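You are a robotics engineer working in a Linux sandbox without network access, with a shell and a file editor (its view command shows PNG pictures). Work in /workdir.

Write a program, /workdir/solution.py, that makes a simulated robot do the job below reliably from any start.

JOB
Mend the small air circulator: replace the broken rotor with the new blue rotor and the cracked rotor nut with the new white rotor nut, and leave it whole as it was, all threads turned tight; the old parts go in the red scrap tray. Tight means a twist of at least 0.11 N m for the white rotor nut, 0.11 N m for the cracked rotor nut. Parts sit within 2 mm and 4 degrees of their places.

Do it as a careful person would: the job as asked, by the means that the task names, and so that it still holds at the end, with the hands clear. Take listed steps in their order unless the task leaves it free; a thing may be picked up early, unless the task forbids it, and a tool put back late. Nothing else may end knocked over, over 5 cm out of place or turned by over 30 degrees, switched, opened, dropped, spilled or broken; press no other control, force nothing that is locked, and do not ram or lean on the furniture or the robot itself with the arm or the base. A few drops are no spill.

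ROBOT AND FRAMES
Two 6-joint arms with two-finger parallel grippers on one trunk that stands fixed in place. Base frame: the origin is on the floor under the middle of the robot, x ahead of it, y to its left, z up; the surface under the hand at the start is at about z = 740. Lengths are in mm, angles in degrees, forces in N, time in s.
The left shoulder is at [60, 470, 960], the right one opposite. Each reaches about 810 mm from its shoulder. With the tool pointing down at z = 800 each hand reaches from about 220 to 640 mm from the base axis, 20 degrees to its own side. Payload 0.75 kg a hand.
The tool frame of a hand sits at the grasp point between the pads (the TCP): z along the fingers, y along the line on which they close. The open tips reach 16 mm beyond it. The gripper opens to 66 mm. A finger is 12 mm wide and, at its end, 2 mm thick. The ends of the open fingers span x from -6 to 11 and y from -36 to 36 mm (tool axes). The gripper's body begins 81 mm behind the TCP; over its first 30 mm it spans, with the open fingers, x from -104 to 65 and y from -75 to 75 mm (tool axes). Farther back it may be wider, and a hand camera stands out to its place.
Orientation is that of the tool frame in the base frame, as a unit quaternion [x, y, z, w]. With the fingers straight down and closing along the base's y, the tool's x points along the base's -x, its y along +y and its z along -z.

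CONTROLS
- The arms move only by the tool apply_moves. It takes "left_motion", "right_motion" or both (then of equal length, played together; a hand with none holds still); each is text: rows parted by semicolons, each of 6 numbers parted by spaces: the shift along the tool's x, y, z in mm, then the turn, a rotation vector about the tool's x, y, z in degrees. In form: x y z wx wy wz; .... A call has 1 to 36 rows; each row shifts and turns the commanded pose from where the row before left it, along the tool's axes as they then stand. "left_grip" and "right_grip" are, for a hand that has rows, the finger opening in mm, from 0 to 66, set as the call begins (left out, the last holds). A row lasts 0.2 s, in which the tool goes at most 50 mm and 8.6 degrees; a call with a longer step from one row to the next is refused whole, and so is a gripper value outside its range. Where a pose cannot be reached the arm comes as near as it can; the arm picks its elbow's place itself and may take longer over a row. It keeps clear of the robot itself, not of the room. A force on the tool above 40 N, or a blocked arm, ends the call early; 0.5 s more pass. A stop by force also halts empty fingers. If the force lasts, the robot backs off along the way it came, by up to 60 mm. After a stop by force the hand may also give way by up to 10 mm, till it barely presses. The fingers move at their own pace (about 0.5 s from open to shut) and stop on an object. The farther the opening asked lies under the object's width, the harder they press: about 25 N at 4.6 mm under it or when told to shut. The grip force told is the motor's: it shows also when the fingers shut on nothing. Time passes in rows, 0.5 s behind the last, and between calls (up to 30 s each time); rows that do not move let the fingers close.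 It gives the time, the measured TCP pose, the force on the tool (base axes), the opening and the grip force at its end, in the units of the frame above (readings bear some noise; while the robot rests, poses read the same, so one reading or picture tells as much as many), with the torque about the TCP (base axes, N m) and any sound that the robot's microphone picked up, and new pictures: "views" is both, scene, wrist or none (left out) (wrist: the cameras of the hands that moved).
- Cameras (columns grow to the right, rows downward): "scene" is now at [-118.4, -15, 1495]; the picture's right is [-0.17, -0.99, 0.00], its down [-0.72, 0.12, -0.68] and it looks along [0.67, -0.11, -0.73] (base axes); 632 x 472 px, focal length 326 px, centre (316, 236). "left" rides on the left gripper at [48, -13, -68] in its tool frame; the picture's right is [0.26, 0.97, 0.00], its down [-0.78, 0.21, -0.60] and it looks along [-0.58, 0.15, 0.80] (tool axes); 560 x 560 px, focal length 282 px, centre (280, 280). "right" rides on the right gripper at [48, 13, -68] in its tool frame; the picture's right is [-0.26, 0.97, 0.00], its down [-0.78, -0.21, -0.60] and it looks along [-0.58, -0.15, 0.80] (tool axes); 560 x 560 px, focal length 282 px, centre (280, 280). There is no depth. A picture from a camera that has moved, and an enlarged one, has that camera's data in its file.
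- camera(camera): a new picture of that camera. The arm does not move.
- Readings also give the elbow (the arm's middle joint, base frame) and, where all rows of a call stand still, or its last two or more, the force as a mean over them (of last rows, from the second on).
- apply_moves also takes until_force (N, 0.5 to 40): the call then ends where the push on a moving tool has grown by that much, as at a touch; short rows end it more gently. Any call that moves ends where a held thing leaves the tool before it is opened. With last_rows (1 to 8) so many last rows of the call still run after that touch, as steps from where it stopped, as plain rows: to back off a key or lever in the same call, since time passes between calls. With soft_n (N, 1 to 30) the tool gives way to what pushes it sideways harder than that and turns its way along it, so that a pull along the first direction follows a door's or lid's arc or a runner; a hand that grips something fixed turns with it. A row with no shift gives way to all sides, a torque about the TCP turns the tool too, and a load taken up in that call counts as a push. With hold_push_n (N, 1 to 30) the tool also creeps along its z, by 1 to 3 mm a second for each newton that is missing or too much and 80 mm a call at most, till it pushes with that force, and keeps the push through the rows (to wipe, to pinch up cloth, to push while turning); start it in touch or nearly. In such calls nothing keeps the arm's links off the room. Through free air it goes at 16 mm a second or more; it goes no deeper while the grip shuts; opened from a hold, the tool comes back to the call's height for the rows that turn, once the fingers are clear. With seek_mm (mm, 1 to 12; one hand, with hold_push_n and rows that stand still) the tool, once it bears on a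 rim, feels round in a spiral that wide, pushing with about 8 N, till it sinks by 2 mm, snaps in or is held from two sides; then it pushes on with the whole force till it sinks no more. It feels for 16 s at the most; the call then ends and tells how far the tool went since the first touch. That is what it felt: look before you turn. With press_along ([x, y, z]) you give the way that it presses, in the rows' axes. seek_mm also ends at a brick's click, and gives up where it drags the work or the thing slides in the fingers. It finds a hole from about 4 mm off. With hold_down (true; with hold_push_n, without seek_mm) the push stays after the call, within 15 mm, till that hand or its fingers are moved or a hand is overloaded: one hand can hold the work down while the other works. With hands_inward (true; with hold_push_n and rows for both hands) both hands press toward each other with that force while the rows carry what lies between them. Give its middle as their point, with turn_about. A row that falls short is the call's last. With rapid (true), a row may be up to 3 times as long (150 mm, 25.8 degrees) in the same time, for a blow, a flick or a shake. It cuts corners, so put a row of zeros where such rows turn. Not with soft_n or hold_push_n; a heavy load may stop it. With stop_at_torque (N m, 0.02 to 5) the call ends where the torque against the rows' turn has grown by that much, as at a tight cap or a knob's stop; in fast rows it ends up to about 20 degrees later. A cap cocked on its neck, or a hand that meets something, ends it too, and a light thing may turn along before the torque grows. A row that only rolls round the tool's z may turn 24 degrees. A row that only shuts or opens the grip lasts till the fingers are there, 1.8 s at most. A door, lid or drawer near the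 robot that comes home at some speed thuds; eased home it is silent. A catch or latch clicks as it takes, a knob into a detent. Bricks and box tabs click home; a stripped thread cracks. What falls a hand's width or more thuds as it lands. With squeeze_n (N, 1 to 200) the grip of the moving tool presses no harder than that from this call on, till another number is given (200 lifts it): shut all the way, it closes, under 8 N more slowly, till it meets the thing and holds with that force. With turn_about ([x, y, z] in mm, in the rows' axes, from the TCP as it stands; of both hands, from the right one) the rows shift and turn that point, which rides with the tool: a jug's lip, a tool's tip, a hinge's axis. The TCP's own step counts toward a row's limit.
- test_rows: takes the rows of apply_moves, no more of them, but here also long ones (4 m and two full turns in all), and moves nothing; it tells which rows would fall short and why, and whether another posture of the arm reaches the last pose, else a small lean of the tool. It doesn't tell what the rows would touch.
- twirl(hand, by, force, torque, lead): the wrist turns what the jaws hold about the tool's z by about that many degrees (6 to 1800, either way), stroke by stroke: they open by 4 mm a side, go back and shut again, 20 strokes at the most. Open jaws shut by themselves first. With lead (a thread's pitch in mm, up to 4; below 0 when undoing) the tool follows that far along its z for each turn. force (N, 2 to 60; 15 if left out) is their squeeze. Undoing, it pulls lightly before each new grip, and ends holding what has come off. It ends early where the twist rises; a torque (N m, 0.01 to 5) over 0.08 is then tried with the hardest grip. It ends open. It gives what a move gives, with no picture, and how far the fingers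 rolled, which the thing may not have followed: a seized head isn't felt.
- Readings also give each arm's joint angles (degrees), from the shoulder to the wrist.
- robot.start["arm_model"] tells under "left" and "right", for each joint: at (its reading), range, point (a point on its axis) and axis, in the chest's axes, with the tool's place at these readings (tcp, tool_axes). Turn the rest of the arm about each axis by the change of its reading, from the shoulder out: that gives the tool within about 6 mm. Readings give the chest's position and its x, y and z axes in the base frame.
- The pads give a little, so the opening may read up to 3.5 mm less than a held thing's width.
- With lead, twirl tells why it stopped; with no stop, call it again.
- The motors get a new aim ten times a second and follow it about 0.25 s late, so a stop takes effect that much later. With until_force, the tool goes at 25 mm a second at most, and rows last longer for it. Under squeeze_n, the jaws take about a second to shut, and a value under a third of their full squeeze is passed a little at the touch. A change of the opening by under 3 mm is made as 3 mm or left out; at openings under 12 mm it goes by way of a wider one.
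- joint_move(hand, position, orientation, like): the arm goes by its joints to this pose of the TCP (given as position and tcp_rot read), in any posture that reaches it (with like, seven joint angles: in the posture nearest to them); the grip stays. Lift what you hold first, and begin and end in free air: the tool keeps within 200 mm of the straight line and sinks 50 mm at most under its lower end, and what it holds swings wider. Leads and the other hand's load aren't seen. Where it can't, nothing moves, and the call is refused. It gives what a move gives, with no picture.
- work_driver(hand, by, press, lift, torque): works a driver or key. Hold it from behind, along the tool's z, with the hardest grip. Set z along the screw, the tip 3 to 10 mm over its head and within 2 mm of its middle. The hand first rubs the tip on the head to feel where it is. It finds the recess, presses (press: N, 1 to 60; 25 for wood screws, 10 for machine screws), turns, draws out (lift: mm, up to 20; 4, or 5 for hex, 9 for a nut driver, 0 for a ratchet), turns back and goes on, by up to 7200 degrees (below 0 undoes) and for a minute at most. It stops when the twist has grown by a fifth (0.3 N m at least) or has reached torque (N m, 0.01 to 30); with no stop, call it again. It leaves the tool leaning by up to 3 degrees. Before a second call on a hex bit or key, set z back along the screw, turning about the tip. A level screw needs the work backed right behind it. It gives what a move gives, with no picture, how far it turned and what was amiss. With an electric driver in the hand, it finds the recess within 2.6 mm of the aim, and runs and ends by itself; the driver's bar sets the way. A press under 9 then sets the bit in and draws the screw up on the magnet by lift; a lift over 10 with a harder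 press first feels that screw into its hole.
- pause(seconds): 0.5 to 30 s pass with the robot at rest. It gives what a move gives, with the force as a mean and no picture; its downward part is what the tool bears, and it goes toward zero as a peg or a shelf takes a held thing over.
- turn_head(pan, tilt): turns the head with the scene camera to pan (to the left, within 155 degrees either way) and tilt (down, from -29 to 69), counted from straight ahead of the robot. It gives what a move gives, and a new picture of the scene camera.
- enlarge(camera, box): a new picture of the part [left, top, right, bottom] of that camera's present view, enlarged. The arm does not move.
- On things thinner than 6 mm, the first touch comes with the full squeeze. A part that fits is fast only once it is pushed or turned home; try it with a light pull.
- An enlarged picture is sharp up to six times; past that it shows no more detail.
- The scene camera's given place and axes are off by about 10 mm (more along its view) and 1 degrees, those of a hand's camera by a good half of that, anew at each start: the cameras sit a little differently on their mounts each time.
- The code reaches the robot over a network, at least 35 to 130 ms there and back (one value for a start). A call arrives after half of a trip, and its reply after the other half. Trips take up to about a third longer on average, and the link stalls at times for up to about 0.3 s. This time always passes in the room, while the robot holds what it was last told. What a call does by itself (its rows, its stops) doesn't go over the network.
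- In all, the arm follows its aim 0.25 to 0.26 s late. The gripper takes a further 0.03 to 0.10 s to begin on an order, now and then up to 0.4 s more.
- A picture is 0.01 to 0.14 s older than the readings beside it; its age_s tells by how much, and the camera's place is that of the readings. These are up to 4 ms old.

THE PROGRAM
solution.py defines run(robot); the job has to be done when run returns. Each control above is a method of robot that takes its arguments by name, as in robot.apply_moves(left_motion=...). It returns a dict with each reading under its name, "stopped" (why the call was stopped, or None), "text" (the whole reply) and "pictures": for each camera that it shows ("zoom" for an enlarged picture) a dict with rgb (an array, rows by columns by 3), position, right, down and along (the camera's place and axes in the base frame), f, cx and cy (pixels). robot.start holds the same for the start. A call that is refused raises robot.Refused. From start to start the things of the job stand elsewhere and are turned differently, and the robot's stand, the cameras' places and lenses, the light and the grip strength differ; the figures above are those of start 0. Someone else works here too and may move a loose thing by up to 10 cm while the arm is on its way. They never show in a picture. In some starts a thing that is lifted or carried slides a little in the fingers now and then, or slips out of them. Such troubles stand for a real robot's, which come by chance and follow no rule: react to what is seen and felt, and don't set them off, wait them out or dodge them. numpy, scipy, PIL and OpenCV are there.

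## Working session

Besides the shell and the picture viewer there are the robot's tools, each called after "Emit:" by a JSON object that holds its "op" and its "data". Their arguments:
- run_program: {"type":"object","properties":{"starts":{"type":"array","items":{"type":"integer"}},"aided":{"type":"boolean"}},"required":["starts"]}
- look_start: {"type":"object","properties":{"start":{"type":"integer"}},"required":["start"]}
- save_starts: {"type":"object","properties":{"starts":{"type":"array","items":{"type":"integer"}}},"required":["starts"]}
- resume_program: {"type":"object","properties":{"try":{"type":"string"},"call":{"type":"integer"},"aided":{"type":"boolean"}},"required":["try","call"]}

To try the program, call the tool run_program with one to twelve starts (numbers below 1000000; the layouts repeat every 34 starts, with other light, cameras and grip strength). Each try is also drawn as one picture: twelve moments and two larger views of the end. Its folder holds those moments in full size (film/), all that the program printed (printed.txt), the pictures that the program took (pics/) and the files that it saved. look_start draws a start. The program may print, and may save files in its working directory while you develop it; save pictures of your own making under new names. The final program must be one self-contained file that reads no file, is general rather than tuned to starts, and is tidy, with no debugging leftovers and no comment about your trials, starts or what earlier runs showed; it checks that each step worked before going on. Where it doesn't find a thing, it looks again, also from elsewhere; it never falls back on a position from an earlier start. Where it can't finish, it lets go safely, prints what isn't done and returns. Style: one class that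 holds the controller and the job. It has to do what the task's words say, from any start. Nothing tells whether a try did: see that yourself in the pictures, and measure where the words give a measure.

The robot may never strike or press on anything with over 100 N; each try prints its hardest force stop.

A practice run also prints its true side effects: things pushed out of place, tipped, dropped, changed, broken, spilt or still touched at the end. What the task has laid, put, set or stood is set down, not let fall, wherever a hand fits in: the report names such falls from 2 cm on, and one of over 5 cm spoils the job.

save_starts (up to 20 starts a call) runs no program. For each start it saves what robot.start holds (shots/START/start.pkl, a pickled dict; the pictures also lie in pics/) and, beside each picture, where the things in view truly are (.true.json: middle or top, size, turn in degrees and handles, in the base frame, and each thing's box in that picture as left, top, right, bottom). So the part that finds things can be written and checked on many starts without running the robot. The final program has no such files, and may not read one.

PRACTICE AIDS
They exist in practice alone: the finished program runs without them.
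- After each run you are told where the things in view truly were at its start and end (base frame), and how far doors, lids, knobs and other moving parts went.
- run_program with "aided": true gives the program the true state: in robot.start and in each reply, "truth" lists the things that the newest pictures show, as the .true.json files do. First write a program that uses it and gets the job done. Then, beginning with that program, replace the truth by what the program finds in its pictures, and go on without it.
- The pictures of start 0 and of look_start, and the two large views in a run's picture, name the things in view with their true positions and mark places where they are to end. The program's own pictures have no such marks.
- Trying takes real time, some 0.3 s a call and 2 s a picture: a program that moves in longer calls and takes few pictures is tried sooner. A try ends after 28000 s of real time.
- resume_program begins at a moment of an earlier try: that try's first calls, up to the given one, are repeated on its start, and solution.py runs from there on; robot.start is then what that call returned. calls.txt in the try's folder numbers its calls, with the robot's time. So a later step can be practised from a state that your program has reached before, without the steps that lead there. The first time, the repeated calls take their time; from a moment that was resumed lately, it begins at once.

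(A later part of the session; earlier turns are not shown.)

```bash
cd /workdir && cp -r src src_v16 && cat src/head.py src/motion.py
```

```text
"""Mend the small air circulator: exchange its rotor and rotor nut, and close it again.

Places are given in the work frame: its origin is on the parts board under the fan's
shaft, its axes run along the board's edges. Each arm is calibrated against the fan
with its own camera, and every part is measured in the hand before it is fitted.
"""
from contextlib import suppress
from functools import partial
from itertools import cycle
from types import SimpleNamespace

import cv2
import numpy as np
from numpy.linalg import inv, norm
from scipy.spatial.transform import Rotation

# The arms: the six joints in use, their friction and sag (degrees) and stiffness (N mm / degree).
JOINTS = [0, 1, 3, 4, 5, 6]
FRICTION = np.array([0.25, 0.55, 0.55, 0.1, 0.15, 0.25])
SAG = np.array([0, -0.92, -0.6, 0, 0, 0])
SAG_PER_REACH = np.array([0, -0.0027, -0.0005, 0, 0, 0])
STIFFNESS = np.array([750, 4600, 3950, 180, 650, 180])
# Calibration: the camera on the hand (6), the joint offsets (6) and the arm's mount (6).
FIT_SPREAD = np.array([6, 6, 6, 0.7, 0.7, 0.7, 1, 1, 1, 3, 3, 3, 18, 18, 8, 1, 1, 1])
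VIEW_NOISE = np.array([0.2, 0.2, 0.2, 0.06, 0.06, 0.06])
BOARD_HEIGHT = 749
HOVER = 35
UP = np.array([0.0, 0.0, 1.0])

# Colours, as weights on the white-balanced red, green and blue, and on the redness regardless of shade.
WHITE = np.array([1, 1, 1, 0]) / 3
DARK = -WHITE
ORANGE = np.array([1.0, 0, -1, 0])
BLUE = -ORANGE
TEAL = np.array([-1.0, 1, 0, 0])
YELLOW = np.array([0, 1.0, -1, 0])
RED = np.array([0, 0, 0, 1.0])
ANY = np.zeros(4)

# The hand, in the tool's frame: one finger's edges and hull (from its pad), and corners of the body.
FINGER_EDGES = np.array([[[8.35, 1.18, 15.88], [13.77, 11.19, -9.43]],
                         [[5.95, 0.35, 16.42], [-1.98, 0.12, 15.69]],
                         [[-1.5, 0.16, 15.85], [-15.85, 3.72, -27.81]]])
FINGERTIP = np.array([3.0, 0, 16])
FINGER_HULL = np.array([[-3, -0.3, 17.5], [9.5, -0.3, 17.5], [10, 4, 17.5], [-24, 4, -50], [27, 6, -50],
                        [27, 55, -45], [-24, 55, -45]])
FINGER_CORNERS = np.array([[11, 3, 16], [-6, 3, 16], [14, 12, -10], [20, 25, -35], [-18, 25, -35]])
BODY_CORNERS = np.array([[x, y, -81] for x in (-30, -10, 10, 30) for y in (35, 55, 75)]
                        + [[x, y, -81] for x in (-65, -85, -106) for y in (8, 25)]
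                        + [[x, y, z] for x in (-50, 0, 50) for y in (0, 50) for z in (-130, -180, -230)])
CAMERA_CORNERS = np.array([[x, y, z] for x in (-11, 11) for y in (-11, 11) for z in (0, -18)])

# The work place. Bulk is given as upright cylinders: x, y, radius, top.
BOARD = np.array([[-183.8, -308.8], [143.8, 438.8]])
HOLDERS = np.array([[-130.0, -185, 0], [-130, -245, 0]])
TRAY, TRAY_FLOOR = (129, 80), 4
TABLE_LEVEL, WALL = -9, -590
GUARD_RESTS = np.array([[x, -420.0, TABLE_LEVEL] for x in (-20, -100, 90)])
GUARD_GATE = np.array([-10.0, -230, 30])
LUGS = np.array([[0.0, -92, 0], [0, 92, 0]])
FAN_FOOT, RIM_GRIP = 58, np.array([-78.5, 0, 97])
FAN_BULK = np.array([[0, 0, 83, 101], [0, -92, 12, 108], [0, 92, 12, 108], [-90, 0, 12, 99], [90, 0, 12, 99]])

THREAD_PITCH, THREAD_LENGTH, TIGHT = 1.0, 6.1, 0.11
STROKE = 135
FINE_STEP = 0.8
# The hand's heading from the guard's, at which its camera sees both pins.
GUARD_HEADING = 4
# The hand's greatest lean from a pin's axis at which the pin goes into its lug, and the heading
# from the arm's bearing at which a lying pin can be gripped so with the wrist well bent.
PIN_LEAN, PIN_HEADING = 40, 95

# Outlooks for calibrating: the place looked at, heading from the arm's bearing, lean, distance.
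RIGHT_OUTLOOKS = [(60 * UP, 0, 20, 200), (60 * UP, 70, 20, 150), (60 * UP, -70, 20, 150),
                  (136 * UP, -70, 5, 55), (136 * UP, 70, 5, 55), (136 * UP, 0, 30, 55),
                  (HOLDERS[1], 0, 5, 55), (HOLDERS[1], 70, 0, 55), (HOLDERS[1], -70, 0, 55)]
LEFT_OUTLOOKS = [(np.array([-60, 100, 60.0]), 0, 20, 200), (60 * UP, 0, 35, 200),
                 (np.array([-60, 100, 60.0]), 40, 15, 150), (136 * UP, 0, 45, 60)]

# Turned parts, as (radius, height) over their foot, and the corners of one rotor blade.
PIN = [(1.56, 0), (2.82, 2.1), (2.82, 11), (7, 11), (7, 21.3), (8.5, 21.3), (8.5, 23), (5, 24.5)]
NUT = [(12.6, 0), (12.6, 12.9), (10, 16.3), (4, 17.8)]
BLADE = np.array([[u, v, 9.1 + 0.33 * v] for u, v in
                  [(24, -10.1), (46.3, -18.6), (60, -10.75), (62.5, 7.7), (51, 22.3), (24, 12.2)]])


def frame(position=(0, 0, 0), rotation=np.eye(3)):
    pose = np.eye(4)
    pose[:3, :3] = rotation
    pose[:3, 3] = position
    return pose


def spin(degrees):
    return cv2.Rodrigues(np.radians(np.asarray(degrees, float)))[0]


def nudge(step):
    """The pose for a shift in mm and a rotation vector in degrees."""
    return frame(step[:3], spin(step[3:6]))


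def step_of(pose):
    return np.r_[pose[:3, 3], Rotation.from_matrix(pose[:3, :3]).as_rotvec(degrees=True)]


def carry(pose, points):
    return np.asarray(points, float) @ pose[:3, :3].T + pose[:3, 3]


def bearing(vector):
    return np.degrees(np.arctan2(vector[1], vector[0]))


def along(heading):
    return np.array([np.cos(np.radians(heading)), np.sin(np.radians(heading)), 0])


def aim(position, heading, lean=0):
    """A tool pose with the fingers down, leaning and looking toward the heading."""
    return frame(position, spin([0, 0, heading]) @ spin([0, -lean, 0]) @ np.diag([-1.0, 1, -1]))


def shifted(pose, shift):
    return frame(shift) @ pose


def upright(place, turn=0):
    return frame(place, spin(turn * UP))


def turn_of(pose):
    return bearing(pose[:3, 0])


def tilt_of(pose):
    return np.degrees(np.arctan2(norm(pose[:2, 2]), pose[2, 2]))


def wrapped(angle):
    return (angle + 180) % 360 - 180


def mirrored(points):
    return np.vstack([points, points * [1, -1, 1]])


def slopes(function, x):
    """The value of a function and its numerical Jacobian."""
    value = function(x)
    return value, np.array([(function(x + 1e-3 * unit) - value) / 1e-3 for unit in np.eye(len(x))]).T


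def contrast(inner, outer, colours):
    """By how much the inner samples have more of these colours; for ANY, by how much they differ at all."""
    change = inner - outer
    return np.where(colours.any(-1), (change * colours).sum(-1), norm(change * (1.7 * WHITE + 1.5 * RED), axis=-1))


# An outline has one row for each edge point: place, tangent, outward direction, colour inside.
def ring(centre, radius, colour, count=32):
    angles = np.arange(count) * 2 * np.pi / count
    out = np.c_[np.cos(angles), np.sin(angles), np.zeros(count)]
    return np.c_[centre + radius * out, np.cross(UP, out), out, np.tile(colour, (count, 1))]


def edge(start, end, out, colour, count):
    start, end = np.asarray(start, float), np.asarray(end, float)
    places = start + np.outer((np.arange(count) + 0.5) / count, end - start)
    return np.c_[places, np.tile(np.r_[(end - start) / norm(end - start), out, colour], (count, 1))]


def rectangle(centre, halves, colour, count):
    rows = []
    for k in range(4):
        out = along(90 * k)
        middle, side = centre + out * halves[k % 2], np.cross(UP, out) * halves[1 - k % 2] * 0.82
        rows.append(edge(middle - side, middle + side, out, colour, count))
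    return np.vstack(rows)


def placed(pose, outline):
    rotation = pose[:3, :3].T
    return np.c_[carry(pose, outline[:, :3]), outline[:, 3:6] @ rotation, outline[:, 6:9] @ rotation, outline[:, 9:]]


def far_side(outline, eye):
    return outline[((outline[:, :3] - eye) * outline[:, 6:9]).sum(1) > 0]


def silhouette(profile, colour, eye):
    """The outline of a turned part as seen from the eye."""
    profile = np.array(profile, float)
    rows = [ring(UP * height, radius, colour, int(16 + 2 * radius)) for radius, height in profile]
    for (r0, z0), (r1, z1) in zip(profile, profile[1:]):
        cosine = (r0 + (r1 - r0) * (eye[2] - z0) / max(z1 - z0, 1e-3)) / max(norm(eye[:2]), 1e-3)
        for side in (1, -1) if z1 - z0 > 2 and abs(cosine) < 0.98 else ():
            out = along(bearing(eye) + side * np.degrees(np.arccos(cosine)))
            rows.append(edge(out * r0 + UP * z0, out * r1 + UP * z1, out, colour, int(z1 - z0)))
    rows = np.vstack(rows)
    rays = rows[:, :3] - eye
    passing = rows[:, None, :3] + (rays / norm(rays, axis=1)[:, None])[:, None] * np.arange(-30, 30, 0.25)[:, None]
    solid = np.interp(passing[..., 2], profile[:, 1], profile[:, 0], 0, 0)
    return rows[(norm(passing[..., :2], axis=2) > solid - 0.03).all(1)]


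def rotor_outline(colour, eye):
    """Five blades, less what the hub hides of them, and the bore."""
    blade = np.vstack([edge(a, b, np.cross(b - a, UP) / norm(b - a), colour, int(norm(b - a) / 3.5))
                       for a, b in zip(BLADE, BLADE[1:])])
    rows = np.vstack([placed(upright(0, 72 * k), blade) for k in range(5)])
    rays = rows[:, :3] - eye
    rows = rows[norm(eye[:2] + rays[:, :2] * (28 - eye[2]) / rays[:, 2:], axis=1) > 19]
    return np.vstack([rows, ring(28 * UP, 3.05, DARK - 0.5 * colour, 24)])


def rim_outline(height, bore, reach=101):
    """The outer edge of the fan's or the guard's rim, with the ends and holes of both lugs."""
    rim = ring(height * UP, 82, WHITE, 120)
    rows = [rim[np.abs(rim[:, 0]) > 14]]
    for lug in LUGS:
        end = lug * reach / 92 + height * UP
        rows += [ring(lug + height * UP, bore, DARK, 20), edge(end - [7, 0, 0], end + [7, 0, 0], lug / 92, WHITE, 5)]
    return np.vstack(rows)


def tray_outline(eye):
    """The tray's rim, which shows the same to any eye."""
    return rectangle(14 * UP, TRAY, RED, 20)


class Setback(Exception):
    """A step of the job did not work."""


class Mender:
    """The controller of both arms, and the job."""

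    def __init__(self, robot):
        self.robot = robot
        self.now = robot.start
        self.origin = np.array([0.0, 0.0, BOARD_HEIGHT])
        self.arms = [self.make_arm("left", 1), self.make_arm("right", -1)]
        self.left, self.right = self.arms
        self.greys, self.head_error, self.twists = {}, np.eye(4), []
        self.stop, self.rests, self.fan_home = "", cycle(GUARD_RESTS), None
        self.make_parts()

    # ------------------------------------------------------------------ kinematics

    def make_arm(self, name, side):
        model = self.now["arm_model"][name]
        axes, points = np.array(model["axis"])[JOINTS], np.array(model["point"])[JOINTS]
        shoulder = np.r_[points[0, :2], points[1, 2]]
        tool_axes = Rotation.from_matrix(np.transpose(model["tool_axes"])).as_matrix()
        lens = Rotation.from_euler("ZYX", [90 - side * 14.87, 0, -36.62], degrees=True).as_matrix()
        arm = SimpleNamespace(
            name=name, at=np.array(model["at"])[JOINTS], limits=np.array(model["range"])[JOINTS],
            axes=axes / norm(axes, axis=1)[:, None], points=points - shoulder,
            shoulder=shoulder + np.round(self.now["chest position"]),
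            tool=frame(model["tcp"] - shoulder, tool_axes), lens=frame([47.7, -side * 13.5, -68.4], lens),
            fit=np.zeros(18), doubt=np.diag(FIT_SPREAD ** 2), views=[], sag=SAG.copy(), friction=FRICTION.copy(),
            wound=0, held=None, in_step=False)
        self.read_arm(arm)
        arm.command = self.aim_for(arm, arm.q)
        return arm

    @staticmethod
    def forward(arm, q, jacobian=False):
        """The tool's pose from the shoulder; on request also its change for each degree of a joint."""
        pose, axes, points = np.eye(4), [], []
        for axis, point, turn in zip(arm.axes, arm.points, q - arm.at):
            axes.append(pose[:3, :3] @ axis)
            points.append(carry(pose, point))
            rotation = spin(axis * turn)
            pose = pose @ frame(point - rotation @ point, rotation)
        pose = pose @ arm.tool
        if jacobian:
            return pose, np.vstack([np.radians(np.cross(axes, pose[:3, 3] - points)).T, np.transpose(axes)])
        return pose

    def inverse(self, arm, goal, q):
        for _ in range(40):
            pose, jacobian = self.forward(arm, q, True)
            error = np.r_[goal[:3, 3] - pose[:3, 3], step_of(goal @ inv(pose))[3:]]
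            change = np.linalg.solve(jacobian, error)
            largest = np.abs(change).max()
            q = q + change * min(1, 15 / (largest + 1e-9))
            q[2] = max(q[2], 12)
            if largest < 0.01:
                return q
        return None

    def read_arm(self, arm):
        """Take the joints from the last reply; the tool's position refines their rounded readings."""
        angles = np.array(self.now[arm.name + "_joint angles"])[JOINTS]
        pose, jacobian = self.forward(arm, angles, True)
        miss = self.now[arm.name + "_position"] - arm.shoulder - pose[:3, 3]
        arm.q = angles + jacobian[:3].T @ np.linalg.solve(jacobian[:3] @ jacobian[:3].T + 3 * np.eye(3), miss)
        arm.gap = self.now[arm.name + "_finger_gap"]

    def mount(self, arm, fit=None):
        return frame(arm.shoulder - self.origin) @ nudge((arm.fit if fit is None else fit)[12:])

    def tool(self, arm, q=None, fit=None):
        """Where the tool truly is, in the work frame."""
        q, fit = arm.q if q is None else q, arm.fit if fit is None else fit
        return self.mount(arm, fit) @ self.forward(arm, q + fit[6:12])

    @staticmethod
    def lens(arm, fit):
        return shifted(arm.lens, fit[:3]) @ frame(rotation=spin(fit[3:6]))

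    def other(self, arm):
        return self.left if arm is self.right else self.right

    def azimuth(self, arm, place):
        return bearing(place - self.mount(arm)[:3, 3])

    def joints_for(self, arm, pose, spare=0):
        """The joint angles that put the tool at this pose, or None where the arm can't reach so far beyond it."""
        goal = inv(self.mount(arm)) @ pose
        wrist, body = carry(goal, [0, 0, -200]), carry(pose, mirrored(BODY_CORNERS))
        if not 190 + spare < norm(wrist) < 596 - spare or body[:, 1].min() < WALL + spare:
            return None
        q = np.array([bearing(wrist) * arm.axes[0, 2], 15, 80, 0, 70, 0])
        q[5] = bearing(self.forward(arm, q)[:3, :3].T @ goal[:3, 0]) * np.sign(arm.axes[5] @ arm.tool[:3, 2])
        q = self.inverse(arm, goal, q)
        if q is None:
            return None
        q = q - arm.fit[6:12]
        wrist_bent = q[4] > 4 + spare and abs(q[3]) < 75 - spare
        return q if wrist_bent and (q > arm.limits[:, 0] + 4).all() and (q < arm.limits[:, 1] - 4).all() else None

    # ------------------------------------------------------------------ moving

    def call(self, control, **arguments):
        try:
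            reply = getattr(self.robot, control)(**arguments)
        except self.robot.Refused as refusal:
            raise Setback("the robot refused a call (%s)" % refusal)
        if "left_position" in reply:
            self.now = reply
            for arm in self.arms:
                self.read_arm(arm)
        for sound in (reply.get("heard") or "").split(", "):
            if sound in ("pop", "snap"):
                self.hear_catch(sound == "snap")
        return reply

    def hear_catch(self, latched):
        """A pin's catch was heard: that of the pin at the right hand, else it is unknown which."""
        near = [pin for pin in self.pins if norm((self.seat_of(pin) - self.tool(self.right)[:3, 3])[:2]) < 30]
        for pin in near or [pin for pin in self.pins if pin.latched != latched]:
            pin.latched = latched if near else None

    def aim_for(self, arm, q):
        """The command under which the soft joints would rest at these angles, friction aside."""
        return q + arm.sag + SAG_PER_REACH * (norm(self.forward(arm, q)[:2, 3]) - 450)

    def at_ease(self, arm):
        """The command that neither presses nor moves a joint; the present one where that is near enough."""
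        present, neutral = arm.command - arm.wound, self.aim_for(arm, arm.q)
        return np.where(np.abs(present - neutral) < [0.08, 0.15, 0.25, 0.4, 0.15, 0.4], present, neutral)

    def play(self, arm, commands, grip=None, **options):
        """Command these joint angles, one a row. Tells whether all rows ran."""
        if grip is not None:
            options[arm.name + "_grip"] = float(grip)
        for first in range(0, len(commands), 36):
            batch = commands[first:first + 36]
            poses = [self.forward(arm, q) for q in [arm.command, *batch]]
            rows = [" ".join("%.3f" % v for v in step_of(inv(a) @ b)) for a, b in zip(poses, poses[1:])]
            stopped = self.call("apply_moves", **{arm.name + "_motion": ";".join(rows)}, **options)["stopped"]
            arm.command, self.stop = batch[-1], stopped or ""
            if stopped:
                arm.command, arm.wound, arm.in_step = self.aim_for(arm, arm.q), 0, False
                self.regain_command(arm)
            if arm.held and (arm.gap < arm.held.width - 4 or "left the tool" in self.stop):
                self.lose(arm)
            if stopped:
                return False
        return True

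    def regain_command(self, arm):
        """Rows only add up, and a stop loses their count; so command an absolute pose again."""
        if not arm.in_step or not arm.held:
            pose = shifted(self.forward(arm, arm.command), arm.shoulder)
            with suppress(Setback):
                self.call("joint_move", hand=arm.name, position=pose[:3, 3].tolist(),
                          orientation=Rotation.from_matrix(pose[:3, :3]).as_quat().tolist(),
                          like=list(self.now[arm.name + "_joint angles"]))
                arm.in_step = True

    def move(self, arm, pose, pace=22, free=True, **options):
        """Go straight to the pose, leading each joint by its sag and friction. Pace is in mm a row."""
        goal = self.joints_for(arm, pose)
        if goal is None:
            raise Setback("the %s arm can't reach a place it needs" % arm.name)
        start, end = self.forward(arm, arm.q)[:3, 3], self.forward(arm, goal)[:3, 3]
        length, turn = norm(end - start), np.abs(goal - arm.q).max()
        count = int(max(2, np.sqrt(length * 12 / pace), length / pace, turn / 4) + 0.99)
        path = [arm.q]
        for share in (1 - np.cos(np.pi * np.arange(1, count + 1) / count)) / 2:
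            blend = arm.q + share * (goal - arm.q)
            q = self.inverse(arm, frame(start + share * (end - start), self.forward(arm, blend)[:3, :3]), blend)
            path.append(blend if q is None else q)
        return self.follow(arm, path, free, **options)

    def follow(self, arm, path, free=False, wound=0, **options):
        """Run through these joint angles. In free air, learn the arm's sag from where it ends."""
        lead = np.clip(arm.command - arm.wound - self.aim_for(arm, arm.q), -arm.friction, arm.friction)
        commands, arm.wound = [], wound
        for before, q in zip(path, path[1:]):
            lead = np.clip(lead + 8 * (q - before), -arm.friction, arm.friction)
            commands.append(self.aim_for(arm, q) + lead + wound)
        if not self.play(arm, self.spaced(arm, commands, 3 if options.get("rapid") else 1), **options):
            return False
        if free and arm.in_step:
            sure = np.abs(lead) >= arm.friction
            arm.sag = arm.sag + 0.6 * sure * np.clip(path[-1] - arm.q, -0.8, 0.8) * [0, 1, 1, 0, 0, 0]
        return True

    def spaced(self, arm, commands, haste=1):
        """Put in further rows wherever a step would be too long for one, and two in which the arm comes to rest."""
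        rows, ahead = [arm.command], list(commands)
        while ahead:
            step = step_of(inv(self.forward(arm, rows[-1])) @ self.forward(arm, ahead[0]))
            length = max(norm(step[:3]) / 42, norm(step[3:]) / 7.5, np.abs(ahead[0] - rows[-1]).max() / 7.5)
            if length < haste:
                rows.append(ahead.pop(0))
            else:
                ahead[:1] = np.linspace(rows[-1], ahead[0], int(length / haste) + 2)[1:]
        return rows[1:] + [rows[-1]] * 2

    def safe_height(self):
        """The height at which an empty hand passes over the fan and whatever may lie on it."""
        if "fallen" in (self.guard.state, self.old_rotor.state, self.new_rotor.state):
            return 220
        return 177 if self.guard.state == "fitted" else 157

    def travel(self, arm, pose, **options):
        """Rise to a safe height, cross over, and come down to the pose."""
        here = self.tool(arm)
        height, part = self.safe_height(), arm.held
        if part:
            height += part.grip + part.radius * norm((here @ part.in_hand)[:2, 2])
        if norm((pose - here)[:2, 3]) < 25 and abs(wrapped(turn_of(pose) - turn_of(here))) < 20:
            height = min(height, max(here[2, 3], pose[2, 3]))
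        if here[2, 3] < height - 8:
            self.move(arm, self.raised(arm, here, height), free=False)
        self.regain_command(arm)
        stops = [self.raised(arm, pose, height), pose] if pose[2, 3] < height - 8 else [pose]
        if not all(self.move(arm, stop, **options) for stop in stops):
            raise Setback("the %s arm was stopped on its way" % arm.name)

    def rise(self, arm, distance, **options):
        here = self.tool(arm)
        self.move(arm, self.raised(arm, here, here[2, 3] + distance), free=False, **options)

    def raised(self, arm, pose, height):
        """The pose brought to this height, leaning outward as far as the reach needs."""
        place = np.r_[pose[:2, 3], height]
        hinge = along(self.azimuth(arm, place) - 90)
        for lean in range(0, 41, 2):
            high = frame(place, spin(hinge * lean) @ pose[:3, :3])
            if self.joints_for(arm, high, 4) is not None:
                break
        return high

    def levers(self, arm, point):
        """How far a point on the tool goes for a degree of each joint."""
        pose, jacobian = self.forward(arm, arm.q + arm.fit[6:12], True)
        swing = np.radians(np.cross(jacobian[3:].T, pose[:3, :3] @ point)).T
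        return self.mount(arm)[:3, :3] @ (jacobian[:3] + swing)

    def winding(self, arm, point, push):
        """How far each joint's command must lead for the point to push down with this force."""
        return -push * np.degrees(self.levers(arm, point)[2]) / STIFFNESS

    def creep(self, arm, point, goal, push=0, sticky=1):
        """One fine step of a point on the tool, by waist, shoulder and wrist alone.

        The other joints stay stuck in their friction, so they add no error. Gives the change asked of each joint.
        """
        change = np.zeros(6)
        used = [0, 1, 4]
        change[used] = np.linalg.solve(self.levers(arm, point)[:, used], goal - carry(self.tool(arm), point))
        change = np.clip(change, -4, 4) * (np.abs(change) > [0.025, 0.06, 1, 1, 0.08, 1])
        led = self.aim_for(arm, arm.q + change) + np.sign(change) * arm.friction * sticky
        command = np.where(change, led, self.at_ease(arm))
        if np.any(arm.wound):
            command[3] = (arm.command - arm.wound)[3]
        arm.wound = self.winding(arm, point, push)
        self.play(arm, self.spaced(arm, [command + arm.wound]))
        return change

    def settle(self, arm, point, goal, slack, tries):
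        """Bring a point on the tool to the goal in free air, learning what moves each joint. Gives the miss."""
        for attempt in range(tries + 1):
            miss = carry(self.tool(arm), point) - goal
            left = miss * UP * (abs(miss[2]) < 1.7)
            if norm(miss - left) < slack or attempt == tries:
                return miss
            before = arm.q
            asked = self.creep(arm, point, goal + left)
            way, drift = np.sign(asked), (arm.q - before)[2]
            short = way * (before + asked - arm.q)
            short = np.clip(np.where(short > 0.8 * np.abs(asked), np.maximum(short, 0.1), short), -0.5, 0.5)
            arm.sag = arm.sag + 0.35 * short * way
            arm.sag[2] -= (drift + 0.3 * FRICTION[2] * np.sign(drift)) * (abs(drift) > 0.08)
            arm.friction = np.clip(arm.friction + 0.35 * short * [1, 0, 0, 0, 1, 0], FRICTION / 2, FRICTION + 0.3)

    def centre(self, arm, point, goal):
        """Bring a point on the tool to rest at the goal. Tells whether it got there."""
        for tries in (4, 2, 2, 2):
            self.settle(arm, point, goal, 0.9, tries)
            blocked = self.now[arm.name + "_wrist_force"][2] > 6
            self.relax(arm)
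            miss = carry(self.tool(arm), point) - goal
            if blocked or norm(miss[:2]) < 1.8 and -3.5 < miss[2] < 2.8:
                break
        return norm(miss[:2]) < 3.5 and miss[2] < 4

    def lower(self, arm, point, goal, force):
        """Step a point on the tool down to the goal, unless it bears with this force first. Gives the height reached.

        The shoulder makes the steps, and the wrist keeps to a line; they shake it so that its friction doesn't count.
        """
        push, idle, place = 0, 1.5, carry(self.tool(arm), point)
        for _ in range(24):
            step = min(place[2] - goal[2], 2)
            if step < 0.6 or push > force + 4:
                break
            self.creep(arm, point, np.r_[goal[:2], place[2] - step], push, [1, 1, 1, 1, 0, 1])
            before, place = place, carry(self.tool(arm), point)
            short, borne = step - (before - place)[2], self.now[arm.name + "_wrist_force"][2]
            if short < 0.3 * step:
                idle = min(idle, borne)
            elif short > 0.6 * step and borne > idle + force:
                break
            push += 0.7 * short * max(1, force / 6 * (short > 0))
        return place[2]

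    def glide(self, arm, point, miss, skew):
        """Carry a downward move on by one fine step, steering against a point's miss and the hand's skew.

        The joints go on the way they came, so that their friction stays taken up.
        """
        command = self.inverse(arm, shifted(self.forward(arm, arm.command), -FINE_STEP * UP), arm.command)
        waist, wrist = np.linalg.solve(self.levers(arm, point)[:2, [0, 4]], -miss[:2])
        command[4] += 0.35 * wrist
        change, neutral = np.array([waist, 0, 0, 0, 0, skew]), self.aim_for(arm, arm.q)
        lead = np.sign(change) * np.maximum(np.sign(change) * (command - neutral), 0.3 * FRICTION) + 0.6 * change
        command = np.where(np.abs(change) > [0.035, 1, 1, 1, 1, 0.12], neutral + lead, command)
        self.play(arm, self.spaced(arm, [command]))

    def rock(self, arm, angle):
        """Roll the hand to and fro while it bears on."""
        shares = np.sin(np.linspace(0, 2 * np.pi, 13))
        self.play(arm, [arm.command + np.eye(6)[5] * angle * share for share in shares[1:]])

    def set_grip(self, arm, opening, **options):
        self.play(arm, [arm.command], grip=opening, **options)

    def relax(self, arm):
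        """Stop pressing: command the pose that the arm has."""
        command, arm.wound = self.at_ease(arm), 0
        self.play(arm, self.spaced(arm, [command]))

    def park(self, arm):
        pose = aim(arm.shoulder - self.origin + [260, 0, 30], 0)
        if norm((self.tool(arm) - pose)[:3, 3]) > 40:
            self.travel(arm, pose)
```

```bash
cd /workdir && cat src/parts.py
```

```text
    # ------------------------------------------------------------------ the things

    @staticmethod
    def make_thing(name, outline, pitch, state="fixed", seat=None, level=0, turns=(0,), grain=1.0, **sizes):
        """A thing that can be found by its outline, searched in steps of its pitch and at these turns.

        A loose thing also has a radius, a height, and a tint (log of red and of blue over green, and of brightness)
        on a patch of some radius, centred at the height of its core. A part is gripped across its width, at the
        height of its grip or deeper by its room, with its axis at the pinch along the pads. It has a seat in the fan,
        enters that from the height of its entry, and has found its way once it is in by its bite.
        """
        return SimpleNamespace(name=name, outline=outline, pitch=pitch, state=state, seat=seat, level=level,
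                               turns=turns, grain=grain, pose=frame(level * UP), proud=0, lean=0, refuted=[],
                               seen=state != "missing", shaken=False, **sizes)

    def make_parts(self):
        make = self.make_thing
        nut = dict(pitch=2.5, seat=100 * UP, grain=3, radius=14, height=18, width=24.2, grip=5, entry=10, bite=1.8,
                   pinch=0, room=2.5, core=9, patch=12)
        rotor = dict(pitch=4, seat=72 * UP, turns=range(-36, 36, 6), radius=63, height=28, width=30.8, grip=18,
                     entry=38, bite=4, pinch=1.5, room=0.6, core=12, patch=40)
        self.fan = make("fan", self.fan_outline, 2, radius=101)
        self.rim = make("fan's rim", self.round_outline, 2, grain=2, radius=101, width=6, pinch=3)
        self.lugs = make("lugs", self.lug_outline, 1.5)
        self.tray = make("scrap tray", tray_outline, 8, "missing", turns=range(-90, 90, 6), grain=2.5, radius=85,
                         height=8, patch=90, tint=(0.65, -0.09, -0.07))
        self.pins = [make("guard pin", partial(silhouette, PIN, RED), 1.5, "fitted", lug + 93 * UP, grain=1.5,
                          radius=9, height=25, width=14.3, grip=16.5, entry=11, bite=3, pinch=0.5, core=17,
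                          patch=8, tint=(0.46, -0.68, 0), latched=True)
                     for lug in LUGS]
        self.guard = make("guard", self.guard_outline, 3, "fitted", 94 * UP, turns=range(-90, 90, 3),
                          radius=101, height=42, width=40.7, grip=33, entry=7, bite=4.2, pinch=3, room=3, core=38,
                          patch=24, tint=(-0.32, 0, 0.08))
        self.old_nut = make("cracked rotor nut", lambda eye: self.nut_outline(self.old_nut, RED, eye), state="fitted",
                            tint=(0.35, -0.32, -0.17), **nut)
        self.new_nut = make("white rotor nut", lambda eye: self.nut_outline(self.new_nut, WHITE, eye), state="missing",
                            tint=(0.02, -0.05, 0.41), **nut)
        self.old_rotor = make("broken rotor", partial(rotor_outline, YELLOW), state="fitted",
                              tint=(0.12, -0.46, 0.2), **rotor)
        self.new_rotor = make("blue rotor", partial(rotor_outline, BLUE), state="missing",
                              tint=(-0.37, 0.27, 0.15), **rotor)
        self.parts = [*self.pins, self.guard, self.old_nut, self.old_rotor, self.new_nut, self.new_rotor]
        self.follow_fan()

    def fan_outline(self, eye):
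        if self.guard.state != "fitted":
            return np.vstack([rim_outline(100, 2.9, 102), ring(100 * UP, 74.9, DARK, 60)])
        rows = rim_outline(104.2, 3.35)
        for pin, lug in zip(self.pins, LUGS):
            if pin.state == "fitted":
                head = far_side(ring(lug + 115.9 * UP, 8.5, ORANGE, 40), eye)
                rows = np.vstack([rows[norm((rows[:, :3] - lug)[:, :2], axis=1) > 13], head])
        return rows

    def round_outline(self, eye):
        """What the fan shows at any turn."""
        if self.guard.state != "fitted":
            return np.vstack([ring(100 * UP, 82, WHITE, 120), ring(100 * UP, 74.9, DARK, 60)])
        return np.vstack([ring(104.2 * UP, 82, WHITE, 120), far_side(ring(134.2 * UP, 20.9, TEAL, 48), eye)])

    def lug_outline(self, eye):
        rows = self.fan_outline(eye)
        return rows[norm(rows[:, :2], axis=1) > 83]

    def guard_outline(self, eye):
        """The hub, and for the turn the pins or bare lugs. Pins hang straight in the held guard, else they may lean."""
        held = self.guard.state == "held"
        bare = [pin.state != "fitted" for pin in self.pins]
        rows = [far_side(ring(40.2 * UP, 20.9, TEAL, 60 if held or any(bare) else 180), eye)]
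        rim = rim_outline(10.2, 3.35)
        for empty, lug in zip(bare, LUGS):
            if empty:
                for side in (1, -1):
                    flank = [10 * side, 0, 10.2]
                    rows.append(edge(0.92 * lug + flank, 1.07 * lug + flank, [side, 0, 0], WHITE, 8))
            else:
                foot = lug - 0.8 * held * UP
                rows.append(placed(frame(foot), silhouette(PIN[3:], RED, eye - foot))[::1 if held else 2])
                rim = rim[norm((rim[:, :3] - lug)[:, :2], axis=1) > 13]
        return np.vstack(rows + [rim] * (held or any(bare)))

    @staticmethod
    def nut_outline(nut, colour, eye):
        """In the hand's shade a nut's own colour doesn't stand out."""
        return silhouette(NUT, ANY if nut.state == "held" else colour, eye)

    def seat_of(self, part):
        """Where a part's foot belongs: in the fan, or for a pin in the guard, wherever that stands."""
        if part in self.pins and self.guard.state == "loose":
            return carry(self.guard.pose, part.seat - self.guard.seat)
        return carry(self.fan.pose, part.seat)

    def follow_fan(self):
        for part in self.parts:
            if part.state == "fitted":
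                part.pose, part.level = self.fan.pose @ frame(part.seat + part.proud * UP), part.seat[2] + part.proud

    def locate(self, view, thing, span):
        """Measure a standing thing within span of where it is believed to be. Tells whether it is there."""
        body = self.fan if thing is self.rim else thing
        pose = upright(np.r_[body.pose[:2, 3], body.level], turn_of(body.pose))
        pose = self.scan(view, thing, pose, span, thing.turns)[1]
        relative = inv(view.pose) @ pose
        distance = norm(carry(relative, thing.outline(inv(relative)[:3, 3])[:, :3]), axis=1).mean()
        doubt = 8 if thing.shaken else 1 if view.camera == "right" else 3
        turn = 4 if len(thing.turns) > 1 else 1.5 if thing is self.fan else 0.01
        result = self.match(view, relative, thing.outline, [4, 4, 0.8 * doubt, 0.3 * doubt, 0.3 * doubt, turn],
                            max(4, 1.5 * thing.pitch * view.focal / distance), grain=thing.grain)
        found = result.hits >= 15 and result.share > 0.55 and result.odds < 25
        if found:
            body.pose = view.pose @ result.pose
        if body is self.fan:
            self.follow_fan()
        return found

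    def sight(self, arm, thing, span=10):
        """Take a picture from the hand and locate the thing in it."""
        view = self.look(arm, thing.pose[:3, 3] + 10 * UP if thing.radius < 20 else None)
        if arm.held:
            relative = inv(self.lens(arm, arm.fit)) @ arm.held.in_hand
            self.hide(view, carry(relative, arm.held.outline(inv(relative)[:3, 3])[:, :3]))
        return self.locate(view, thing, span)

    def confirm(self, arm, thing, span=14):
        if not self.sight(arm, thing, span):
            raise Setback("the %s isn't seen where it should be" % thing.name)

    def survey(self):
        """Measure the fan from above its middle: its place by the rim, then its turn by the lugs."""
        arm, fan = self.right, self.fan
        self.park(self.left)
        for _ in range(4):
            heading = turn_of(fan.pose)
            pose = aim(fan.pose[:3, 3] + 8 * along(heading), heading)
            self.travel(arm, self.raised(arm, pose, self.safe_height()), grip=66)
            view = self.look(arm)
            if self.locate(view, self.rim, 60):
                score, fan.pose = self.scan(view, self.lugs, fan.pose, 0, np.arange(-60, 110) - heading)
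                if score > (0.35 if abs(turn_of(fan.pose) - heading) < 4 else 0.7) and self.locate(view, fan, 2):
                    return
        raise Setback("the fan isn't seen where it should be")

    def measure_hold(self, arm):
        """Measure how the held part sits in the fingers. Tells whether it was seen."""
        part = arm.held
        view = self.look(arm, carry(self.tool(arm), self.pinch(part)) if part.radius < 20 else None)
        pinch = inv(part.in_hand) @ frame(self.pinch(part))
        jacobian = slopes(lambda x: step_of(pinch @ nudge(x) @ inv(pinch)), np.zeros(6))[1]
        spread = jacobian @ np.diag(np.square([2, 0.5, 2, 0.7, 3, 3 if part.radius > 20 else 1])) @ jacobian.T
        relative = inv(self.lens(arm, arm.fit)) @ part.in_hand
        starts = [(2, 0), (5, 0), (10, 0)] + [(4, turn) for turn in (-3, 3) if part is self.guard]
        result = max((self.match(view, relative, part.outline, spread * reach / 2, reach * view.focal / 110,
                                 np.eye(6)[5] * turn, part.grain) for reach, turn in starts),
                     key=lambda result: result.hits - result.odds)
        seen = result.hits >= 15 and result.share > 0.6
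        if seen:
            part.in_hand = self.lens(arm, arm.fit) @ result.pose
        return seen

    def lose(self, arm):
        """The held part is gone from the fingers: expect it below them. A falling guard may throw its pins out."""
        part, arm.held = arm.held, None
        for thing in [part] + self.pins * (part is self.guard):
            thing.state, thing.pose = "fallen", frame(self.tool(arm)[:3, 3] * [1, 1, 0])
        raise Setback("the %s slipped out of the fingers" % part.name)

    def search(self, thing):
        """Look for a missing thing with the head and from a hand where it last was; then from the hands all over."""
        places = [thing.pose[:3, 3] * [1, 1, 0]] if thing.seen else []
        if len(thing.refuted) > 1:
            places += [np.array([x, y, 0.0]) for y in (-380, -130, 100, 330) for x in (-110, 30)]
        views = []
        for place in places:
            for arm in sorted(self.arms, key=lambda arm: norm(place - self.mount(arm)[:3, 3])):
                if arm.views and not arm.held:
                    self.park(self.other(arm))
                    self.travel(arm, self.outlook(arm, place, 0, 0, 220), grip=66)
                    views.append(self.look(arm))
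                    break
        for arm in self.arms:
            self.park(arm)
        score, place, view = max((self.likeliest(view, thing) for view in views + [self.overview()]),
                                 key=lambda find: find[0])
        if score < (0.07 if thing.state == "fallen" else 0.15):
            thing.refuted.append(self.fan.pose[:2, 3])
            raise Setback("the %s isn't seen" % thing.name)
        thing.state, thing.level, thing.seen = "loose", self.floor(place), True
        guess = upright(np.r_[place, thing.level], turn_of(thing.pose))
        score, pose = self.scan(view, thing, guess, thing.patch, thing.turns)
        thing.pose = pose if score > 0.3 else guess

    def likeliest(self, view, thing):
        """The best score for the thing's tint in the view, with its place and the view."""
        for x, y, radius, top in self.bulk(self.guard if thing in self.pins else thing):
            hull = np.vstack([ring([x, y, 0], 0.8 * radius, ANY), ring([x, y, top], radius + 2, ANY)])
            self.hide(view, carry(inv(view.pose), hull[:, :3]))
        score, places = self.tint_map(view, thing, -30 * along(90), 560)
        places = places[..., :2]
        on_board = ((BOARD[0] + 12 < places) & (places < BOARD[1] - 12)).all(-1)
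        near = thing.seen & (norm(places - thing.pose[:2, 3], axis=-1) < 130)
        likely = on_board | (thing in (self.guard, *self.pins))
        score *= (np.abs(places[..., 0]) < 220) * (0.2 + 0.4 * near + 0.4 * likely)
        for place in thing.refuted[1:]:
            score *= norm(places - place, axis=-1) > 15
        best = np.unravel_index(score.argmax(), score.shape)
        return score[best] / (1 if thing.seen else 0.6), places[best], view

    def examine(self, part):
        """Look for a fallen part, in the fan or round it. Tells whether it was seen how it lies."""
        place = self.fan.pose[:3, 3] + 80 * UP
        if len(part.refuted) != (0 if norm((part.pose[:3, 3] - place)[:2]) < 100 else 2):
            with suppress(Setback):
                self.search(part)
                place = part.pose[:3, 3] + part.height * UP
        part.state = "fallen"
        for _ in range(2):
            views, aimed = self.look_round(place, part), place
            place = self.middle_of(views, part, aimed)
            if norm(place - aimed) < 45:
                break
        for lift in (0, 1, -1):
            share, pose = self.lie_of(views, part, place + 5 * lift * part.pitch * UP)
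            if share > 0.5:
                part.pose, part.level, part.refuted = pose, self.floor(pose[:3, 3]), []
                return True
        part.refuted.append(part.pose[:2, 3])
        return False

    def look_round(self, place, part):
        """Views of a place from three sides, from the nearer hand."""
        arm = min(self.arms, key=lambda arm: norm(place - self.mount(arm)[:3, 3]))
        self.park(self.other(arm))
        middle, views = np.r_[place[0], max(place[1], WALL + 200), place[2]], []
        for turn in (-95, 0, 95):
            distance = max(110 + part.radius, self.safe_height() - place[2])
            self.travel(arm, self.outlook(arm, middle, turn, 16, distance), grip=66)
            views.append(self.look(arm, place if part.radius < 20 else None))
        return views

    def lie_of(self, views, part, place):
        """Try a part at all tilts round this place. Gives the best share of its outline that fits, and that pose."""
        tilts = range(0, 181 if part.radius < 20 else 76, 15)
        poses = [frame(place, spin(tilt * along(way))) @ frame(-part.core * UP)
                 for tilt in tilts for way in np.linspace(0, 360, int(2.5 + 23 * np.sin(np.radians(tilt))))[1:]]
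        turns = part.turns[::len(part.turns) // 13 + 1]
        scans = [[self.scan(view, part, pose, 3 * part.pitch, turns) for view in views] for pose in poses]
        scans.sort(key=lambda finds: -sum(score for score, _ in finds))
        return max((self.match_views(views, part, pose) for finds in scans[:5] for _, pose in finds),
                   key=lambda find: find[0])

    def middle_of(self, views, part, near):
        """The point near a place at which these views agree best on the part's tint."""
        finds = []
        for height in range(-10 - int(0.7 * part.height), 150, 4):
            maps = [self.tint_map(view, part, np.r_[near[:2], height], 90 + part.patch) for view in views]
            score, places = np.mean([score for score, _ in maps], axis=0), maps[0][1]
            in_fan = norm((places - self.fan.pose[:3, 3])[..., :2], axis=-1) < 50
            score *= ~in_fan | (places[..., 2] > 30 + 2 * part.core)
            finds.append((score.max(), places.reshape(-1, 3)[score.argmax()]))
        return max(finds, key=lambda find: find[0])[1]

    def match_views(self, views, part, pose):
        """Fit a part's whole pose to several views. Gives the share of its outline that fits, and the pose."""
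        for reach in (2.5 * part.pitch, part.pitch, part.pitch / 2):
            spread, shares = np.diag(np.square([1, 1, 1, 2, 2, 2])) * reach ** 2, []
            for view in views:
                relative = inv(view.pose) @ pose
                pixels = reach * view.focal / norm(relative[:3, 3])
                result = self.match(view, relative, part.outline, spread, pixels, grain=1.3)
                pose, spread = view.pose @ result.pose, inv(inv(spread) + result.information) + 0.2 * np.eye(6)
                shares.append(result.share)
        return np.mean(shares), pose

    def floor(self, place):
        """The height of the tray's floor at this place, or the board's, or that of the table beside it."""
        if self.tray.seen and self.beside_tray(place) < 0:
            return TRAY_FLOOR
        return 0 if (BOARD[0] < place[:2]).all() and (place[:2] < BOARD[1]).all() else TABLE_LEVEL

    def beside_tray(self, place):
        """How far places lie outside the tray's rim."""
        return (np.abs((place[..., :2] - self.tray.pose[:2, 3]) @ self.tray.pose[:2, :2]) - TRAY).max(-1)

    # ------------------------------------------------------------------ planning

    @staticmethod
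    def pinch(part):
        """The point between the pads that lies on the held part's axis."""
        return np.array([part.pinch, 0, 11.0])

    def grip_pose(self, part, place, heading, lean, roll=0):
        """The tool's pose for holding the part upright with its foot at the place."""
        height = part.grip + 8 * np.sin(np.radians(abs(lean))) + 5 * np.cos(np.radians(lean))
        return aim(place + height * UP, heading, lean) @ upright(0, -roll) @ frame(-self.pinch(part))

    @staticmethod
    def carry_pose(part, target, heading):
        """The tool's pose that stands the held part at the target; without a heading, turned like it, too."""
        tool = inv(part.in_hand)
        if heading is None:
            return target @ tool
        return upright(target[:3, 3], heading + 90 - bearing(tool[:3, 1])) @ tool

    def bulk(self, but):
        """Upright cylinders round all that stands about, but for one part."""
        rows = [np.c_[carry(self.fan.pose, FAN_BULK[:, :3] * [1, 1, 0])[:, :2], FAN_BULK[:, 2:]],
                [[x, y, 16, 12] for x, y, _ in HOLDERS]]
        for part in self.parts:
            if part is not but and (part.state == "loose" or part.state == "fitted" == self.guard.state):
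                radius = 72 if part is self.guard and but in self.pins and but.state == "held" else part.radius
                rows.append([[*part.pose[:2, 3], radius, part.level + part.height]])
        return np.vstack(rows)

    def clearance(self, arm, part, pose, body_only=False):
        """How far the open hand keeps from all else at this pose."""
        fingers = mirrored(FINGER_CORNERS + [0, part.width / 2 + 7, 0])
        points = carry(pose, np.vstack([fingers, mirrored(BODY_CORNERS), carry(arm.lens, CAMERA_CORNERS)]))
        bulk = self.bulk(part)
        beside = norm(points[:, None, :2] - bulk[:, :2], axis=2) - bulk[:, 2]
        rooms = np.maximum(beside - 2, points[:, 2:] - bulk[:, 3]).min(1)
        body = points[len(fingers):]
        ground = np.where(self.beside_tray(body) < 25, 27, 5)
        return min((body[:, 2] - ground).min(), rooms[len(fingers) * body_only:].min())

    def heading_for(self, arm, part, place, lean):
        """The most fitting heading at which the arm can hold the part at this place and above it, or None."""
        best = self.azimuth(arm, place)
        if part is self.guard:
            turn = turn_of(self.fan.pose) if place[2] > 50 else turn_of(part.pose) * (part.state == "loose")
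            headings = [turn + GUARD_HEADING]
        elif part in self.pins and place[2] > 50:
            headings = np.linspace(turn_of(self.fan.pose), best, 5)
        elif part in self.pins and norm(place - self.seat_of(part)) > 5:
            headings = [best + PIN_HEADING]
        else:
            headings = best + np.array(sorted(range(-150, 151, 15), key=abs))
        poses = [self.grip_pose(part, place, heading, lean) for heading in headings]
        rooms = [10 if place[2] > 50 else min(self.clearance(arm, part, pose), 10) for pose in poses]
        for k in sorted(range(len(poses)), key=lambda k: 0.4 * k - rooms[k]):
            if rooms[k] > 3 and all(self.joints_for(arm, shifted(poses[k], lift * UP), 10) is not None
                                    for lift in (part.entry + 26, 0)):
                return headings[k]
        return None

    def plan(self, arm, part, places, leans=range(0, 51, 5)):
        """The least lean at which the arm can hold the part at all these places, with a heading for each."""
        for lean in leans:
            headings = [self.heading_for(arm, part, place, lean) for place in places]
            if None not in headings:
                return SimpleNamespace(lean=lean, headings=headings)
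        return None

    def handiest(self, part):
        """The arm that can pick a standing part up with the least lean, if any can."""
        plans = [(plan.lean, k) for k, arm in enumerate(self.arms)
                 if (plan := self.plan(arm, part, [part.pose[:3, 3]]))]
        return self.arms[min(plans)[1]] if plans else None

    def taker(self, part):
        """The arm that brings a part to its place."""
        return self.left if part in (self.old_nut, self.old_rotor) else self.right

    def plan_fallen(self, part):
        """The arm, lean and tool pose for a fallen part, if any: fingers level, as nearly along its axis as may be.

        A pin that can't be had so is taken crosswise, to be laid down anew. A grip that has just failed comes last.
        """
        small, choices = part.radius < 20, []
        for lean in range(-180, 180, 5) if small else range(-30, 31, 10):
            for heading in bearing(part.pose[2, :3]) + np.arange(0, 360, 15):
                pose = part.pose @ (aim(part.core * UP, heading, lean) @ frame(-self.pinch(part)) if small
                                    else self.grip_pose(part, 0, heading, lean))
                pose = shifted(pose, max(part.level + 2 - carry(pose, FINGER_EDGES)[..., 2].min(), 0) * UP)
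                for arm in self.arms if abs(pose[2, 1]) < 0.15 else ():
                    away = abs(wrapped(bearing(pose[:3, 1]) - 90 - self.azimuth(arm, pose[:3, 3])))
                    cost = 180 - tilt_of(pose) if small and arm is self.left is self.taker(part) else abs(lean)
                    if part in self.pins and (cost > PIN_LEAN or arm is self.left):
                        cost = 50 + abs(lean + 80)
                    failed = small and part.shaken and abs(lean - part.lean) < 25
                    cost += 60 * (arm is not self.taker(part)) + 70 * failed
                    choices.append((cost + away / 15, arm, lean, pose))
        for _, arm, lean, pose in sorted(choices, key=lambda choice: choice[0]):
            if (arm is self.right or part is not self.guard) and self.gets_at(arm, part, pose):
                return arm, lean, pose
        return None

    def gets_at(self, arm, part, pose):
        """Whether the hand can come to this pose along its fingers, which go wherever the part lies."""
        return all(self.clearance(arm, part, stop, stop is pose) > 4 and self.joints_for(arm, stop, 10) is not None
                   for stop in (pose, pose @ frame(-2 * HOVER * UP)))

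    def least_lean(self, part, heading, spare=4):
        """How far the right hand must lean to reach a part on the fan at this heading, with some reach to spare."""
        for lean in range(45):
            pose = self.grip_pose(part, part.pose[:3, 3] + 8 * UP, heading, lean)
            if self.joints_for(self.right, pose, spare) is not None:
                break
        return lean

    def rim_grip(self):
        """The tool's pose for holding the open fan by its rim, between the lug and the knob on the right arm's side."""
        turn = self.azimuth(self.right, self.fan.pose[:3, 3]) - turn_of(self.fan.pose)
        return self.fan.pose @ upright(0, np.clip(turn, 24, 66)) @ aim(RIM_GRIP, 90) @ frame(-self.pinch(self.rim))

    def fan_fits(self, part):
        """Whether the fan stands on the board, clear of all things, where the right hand can slide it."""
        place, others = self.fan.pose[:2, 3], self.bulk(part)[len(FAN_BULK):]
        others = np.vstack([others, [*part.pose[:2, 3], part.radius, 0]])
        room = min((norm(others[:, :2] - place, axis=1) - others[:, 2]).min() - 8, self.beside_tray(place) - 8,
                   *(place - BOARD[0]), *(BOARD[1] - place))
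        return room > FAN_FOOT and self.joints_for(self.right, self.rim_grip(), 10) is not None

    def place_for_fan(self, part, planner):
        """The nearest place for the fan, if any, at which the planner would find a way to the part.

        The arm is stiff enough to slide the fan only along its own bearing.
        """
        standing, outward = self.fan.pose, along(self.azimuth(self.right, self.fan.pose[:3, 3]))
        for length in sorted([*range(-140, -20, 20), *range(40, 141, 20)], key=abs):
            path = np.linspace(standing[:3, 3], standing[:3, 3] + length * outward, 12)
            helps = norm((path[1:] - part.pose[:3, 3])[:, :2], axis=1).min() > FAN_FOOT + part.radius - 3
            for place in path[[-1, -3]]:
                self.fan.pose = frame(place, standing[:3, :3])
                helps, self.fan.pose = helps and self.fan_fits(part) and planner(part), standing
            if helps:
                return path[-1]
        return None

    def free_spot(self, arm, part):
        """A free spot on the board that this arm and the part's taker reach, with the fingers as upright as may be."""
        arms, bulk = (arm, self.taker(part)), self.bulk(part)
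        if self.fan_home is not None:
            bulk = np.vstack([bulk, [*self.fan_home[:2], self.fan.radius, 0]])
        spots = [np.array([x, y, 0.0]) for x in range(-160, 60, 10) for y in range(-250, 300, 10)]
        spots.sort(key=lambda spot: max(abs(norm(spot - self.mount(arm)[:3, 3]) - 520) for arm in arms))
        if part in self.pins and arm is self.right:
            grips = [upright(0, PIN_HEADING + turn) @ aim([-back, 0, 6], 0, 49) @ frame(-self.pinch(part))
                     for turn in (-15, 15) for back in (0, 25)]
            spots = [spot for spot in spots
                     if all(self.gets_at(arm, part, upright(spot, self.azimuth(arm, spot)) @ grip) for grip in grips)]
        for margin, leans in ((60 if arm is arms[1] else 20, (0, 10)), (20, (0, 20)), (10, (0, 10, 20, 30, 40))):
            for spot in spots:
                room = min((norm(bulk[:, :2] - spot[:2], axis=1) - bulk[:, 2]).min(), self.beside_tray(spot))
                if room > part.radius + margin and all(
                        self.plan(arm, part, [spot], [part.lean] if arm.held is part else leans) for arm in arms):
                    return spot
        raise Setback("there is no room to set the %s down" % part.name)
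```

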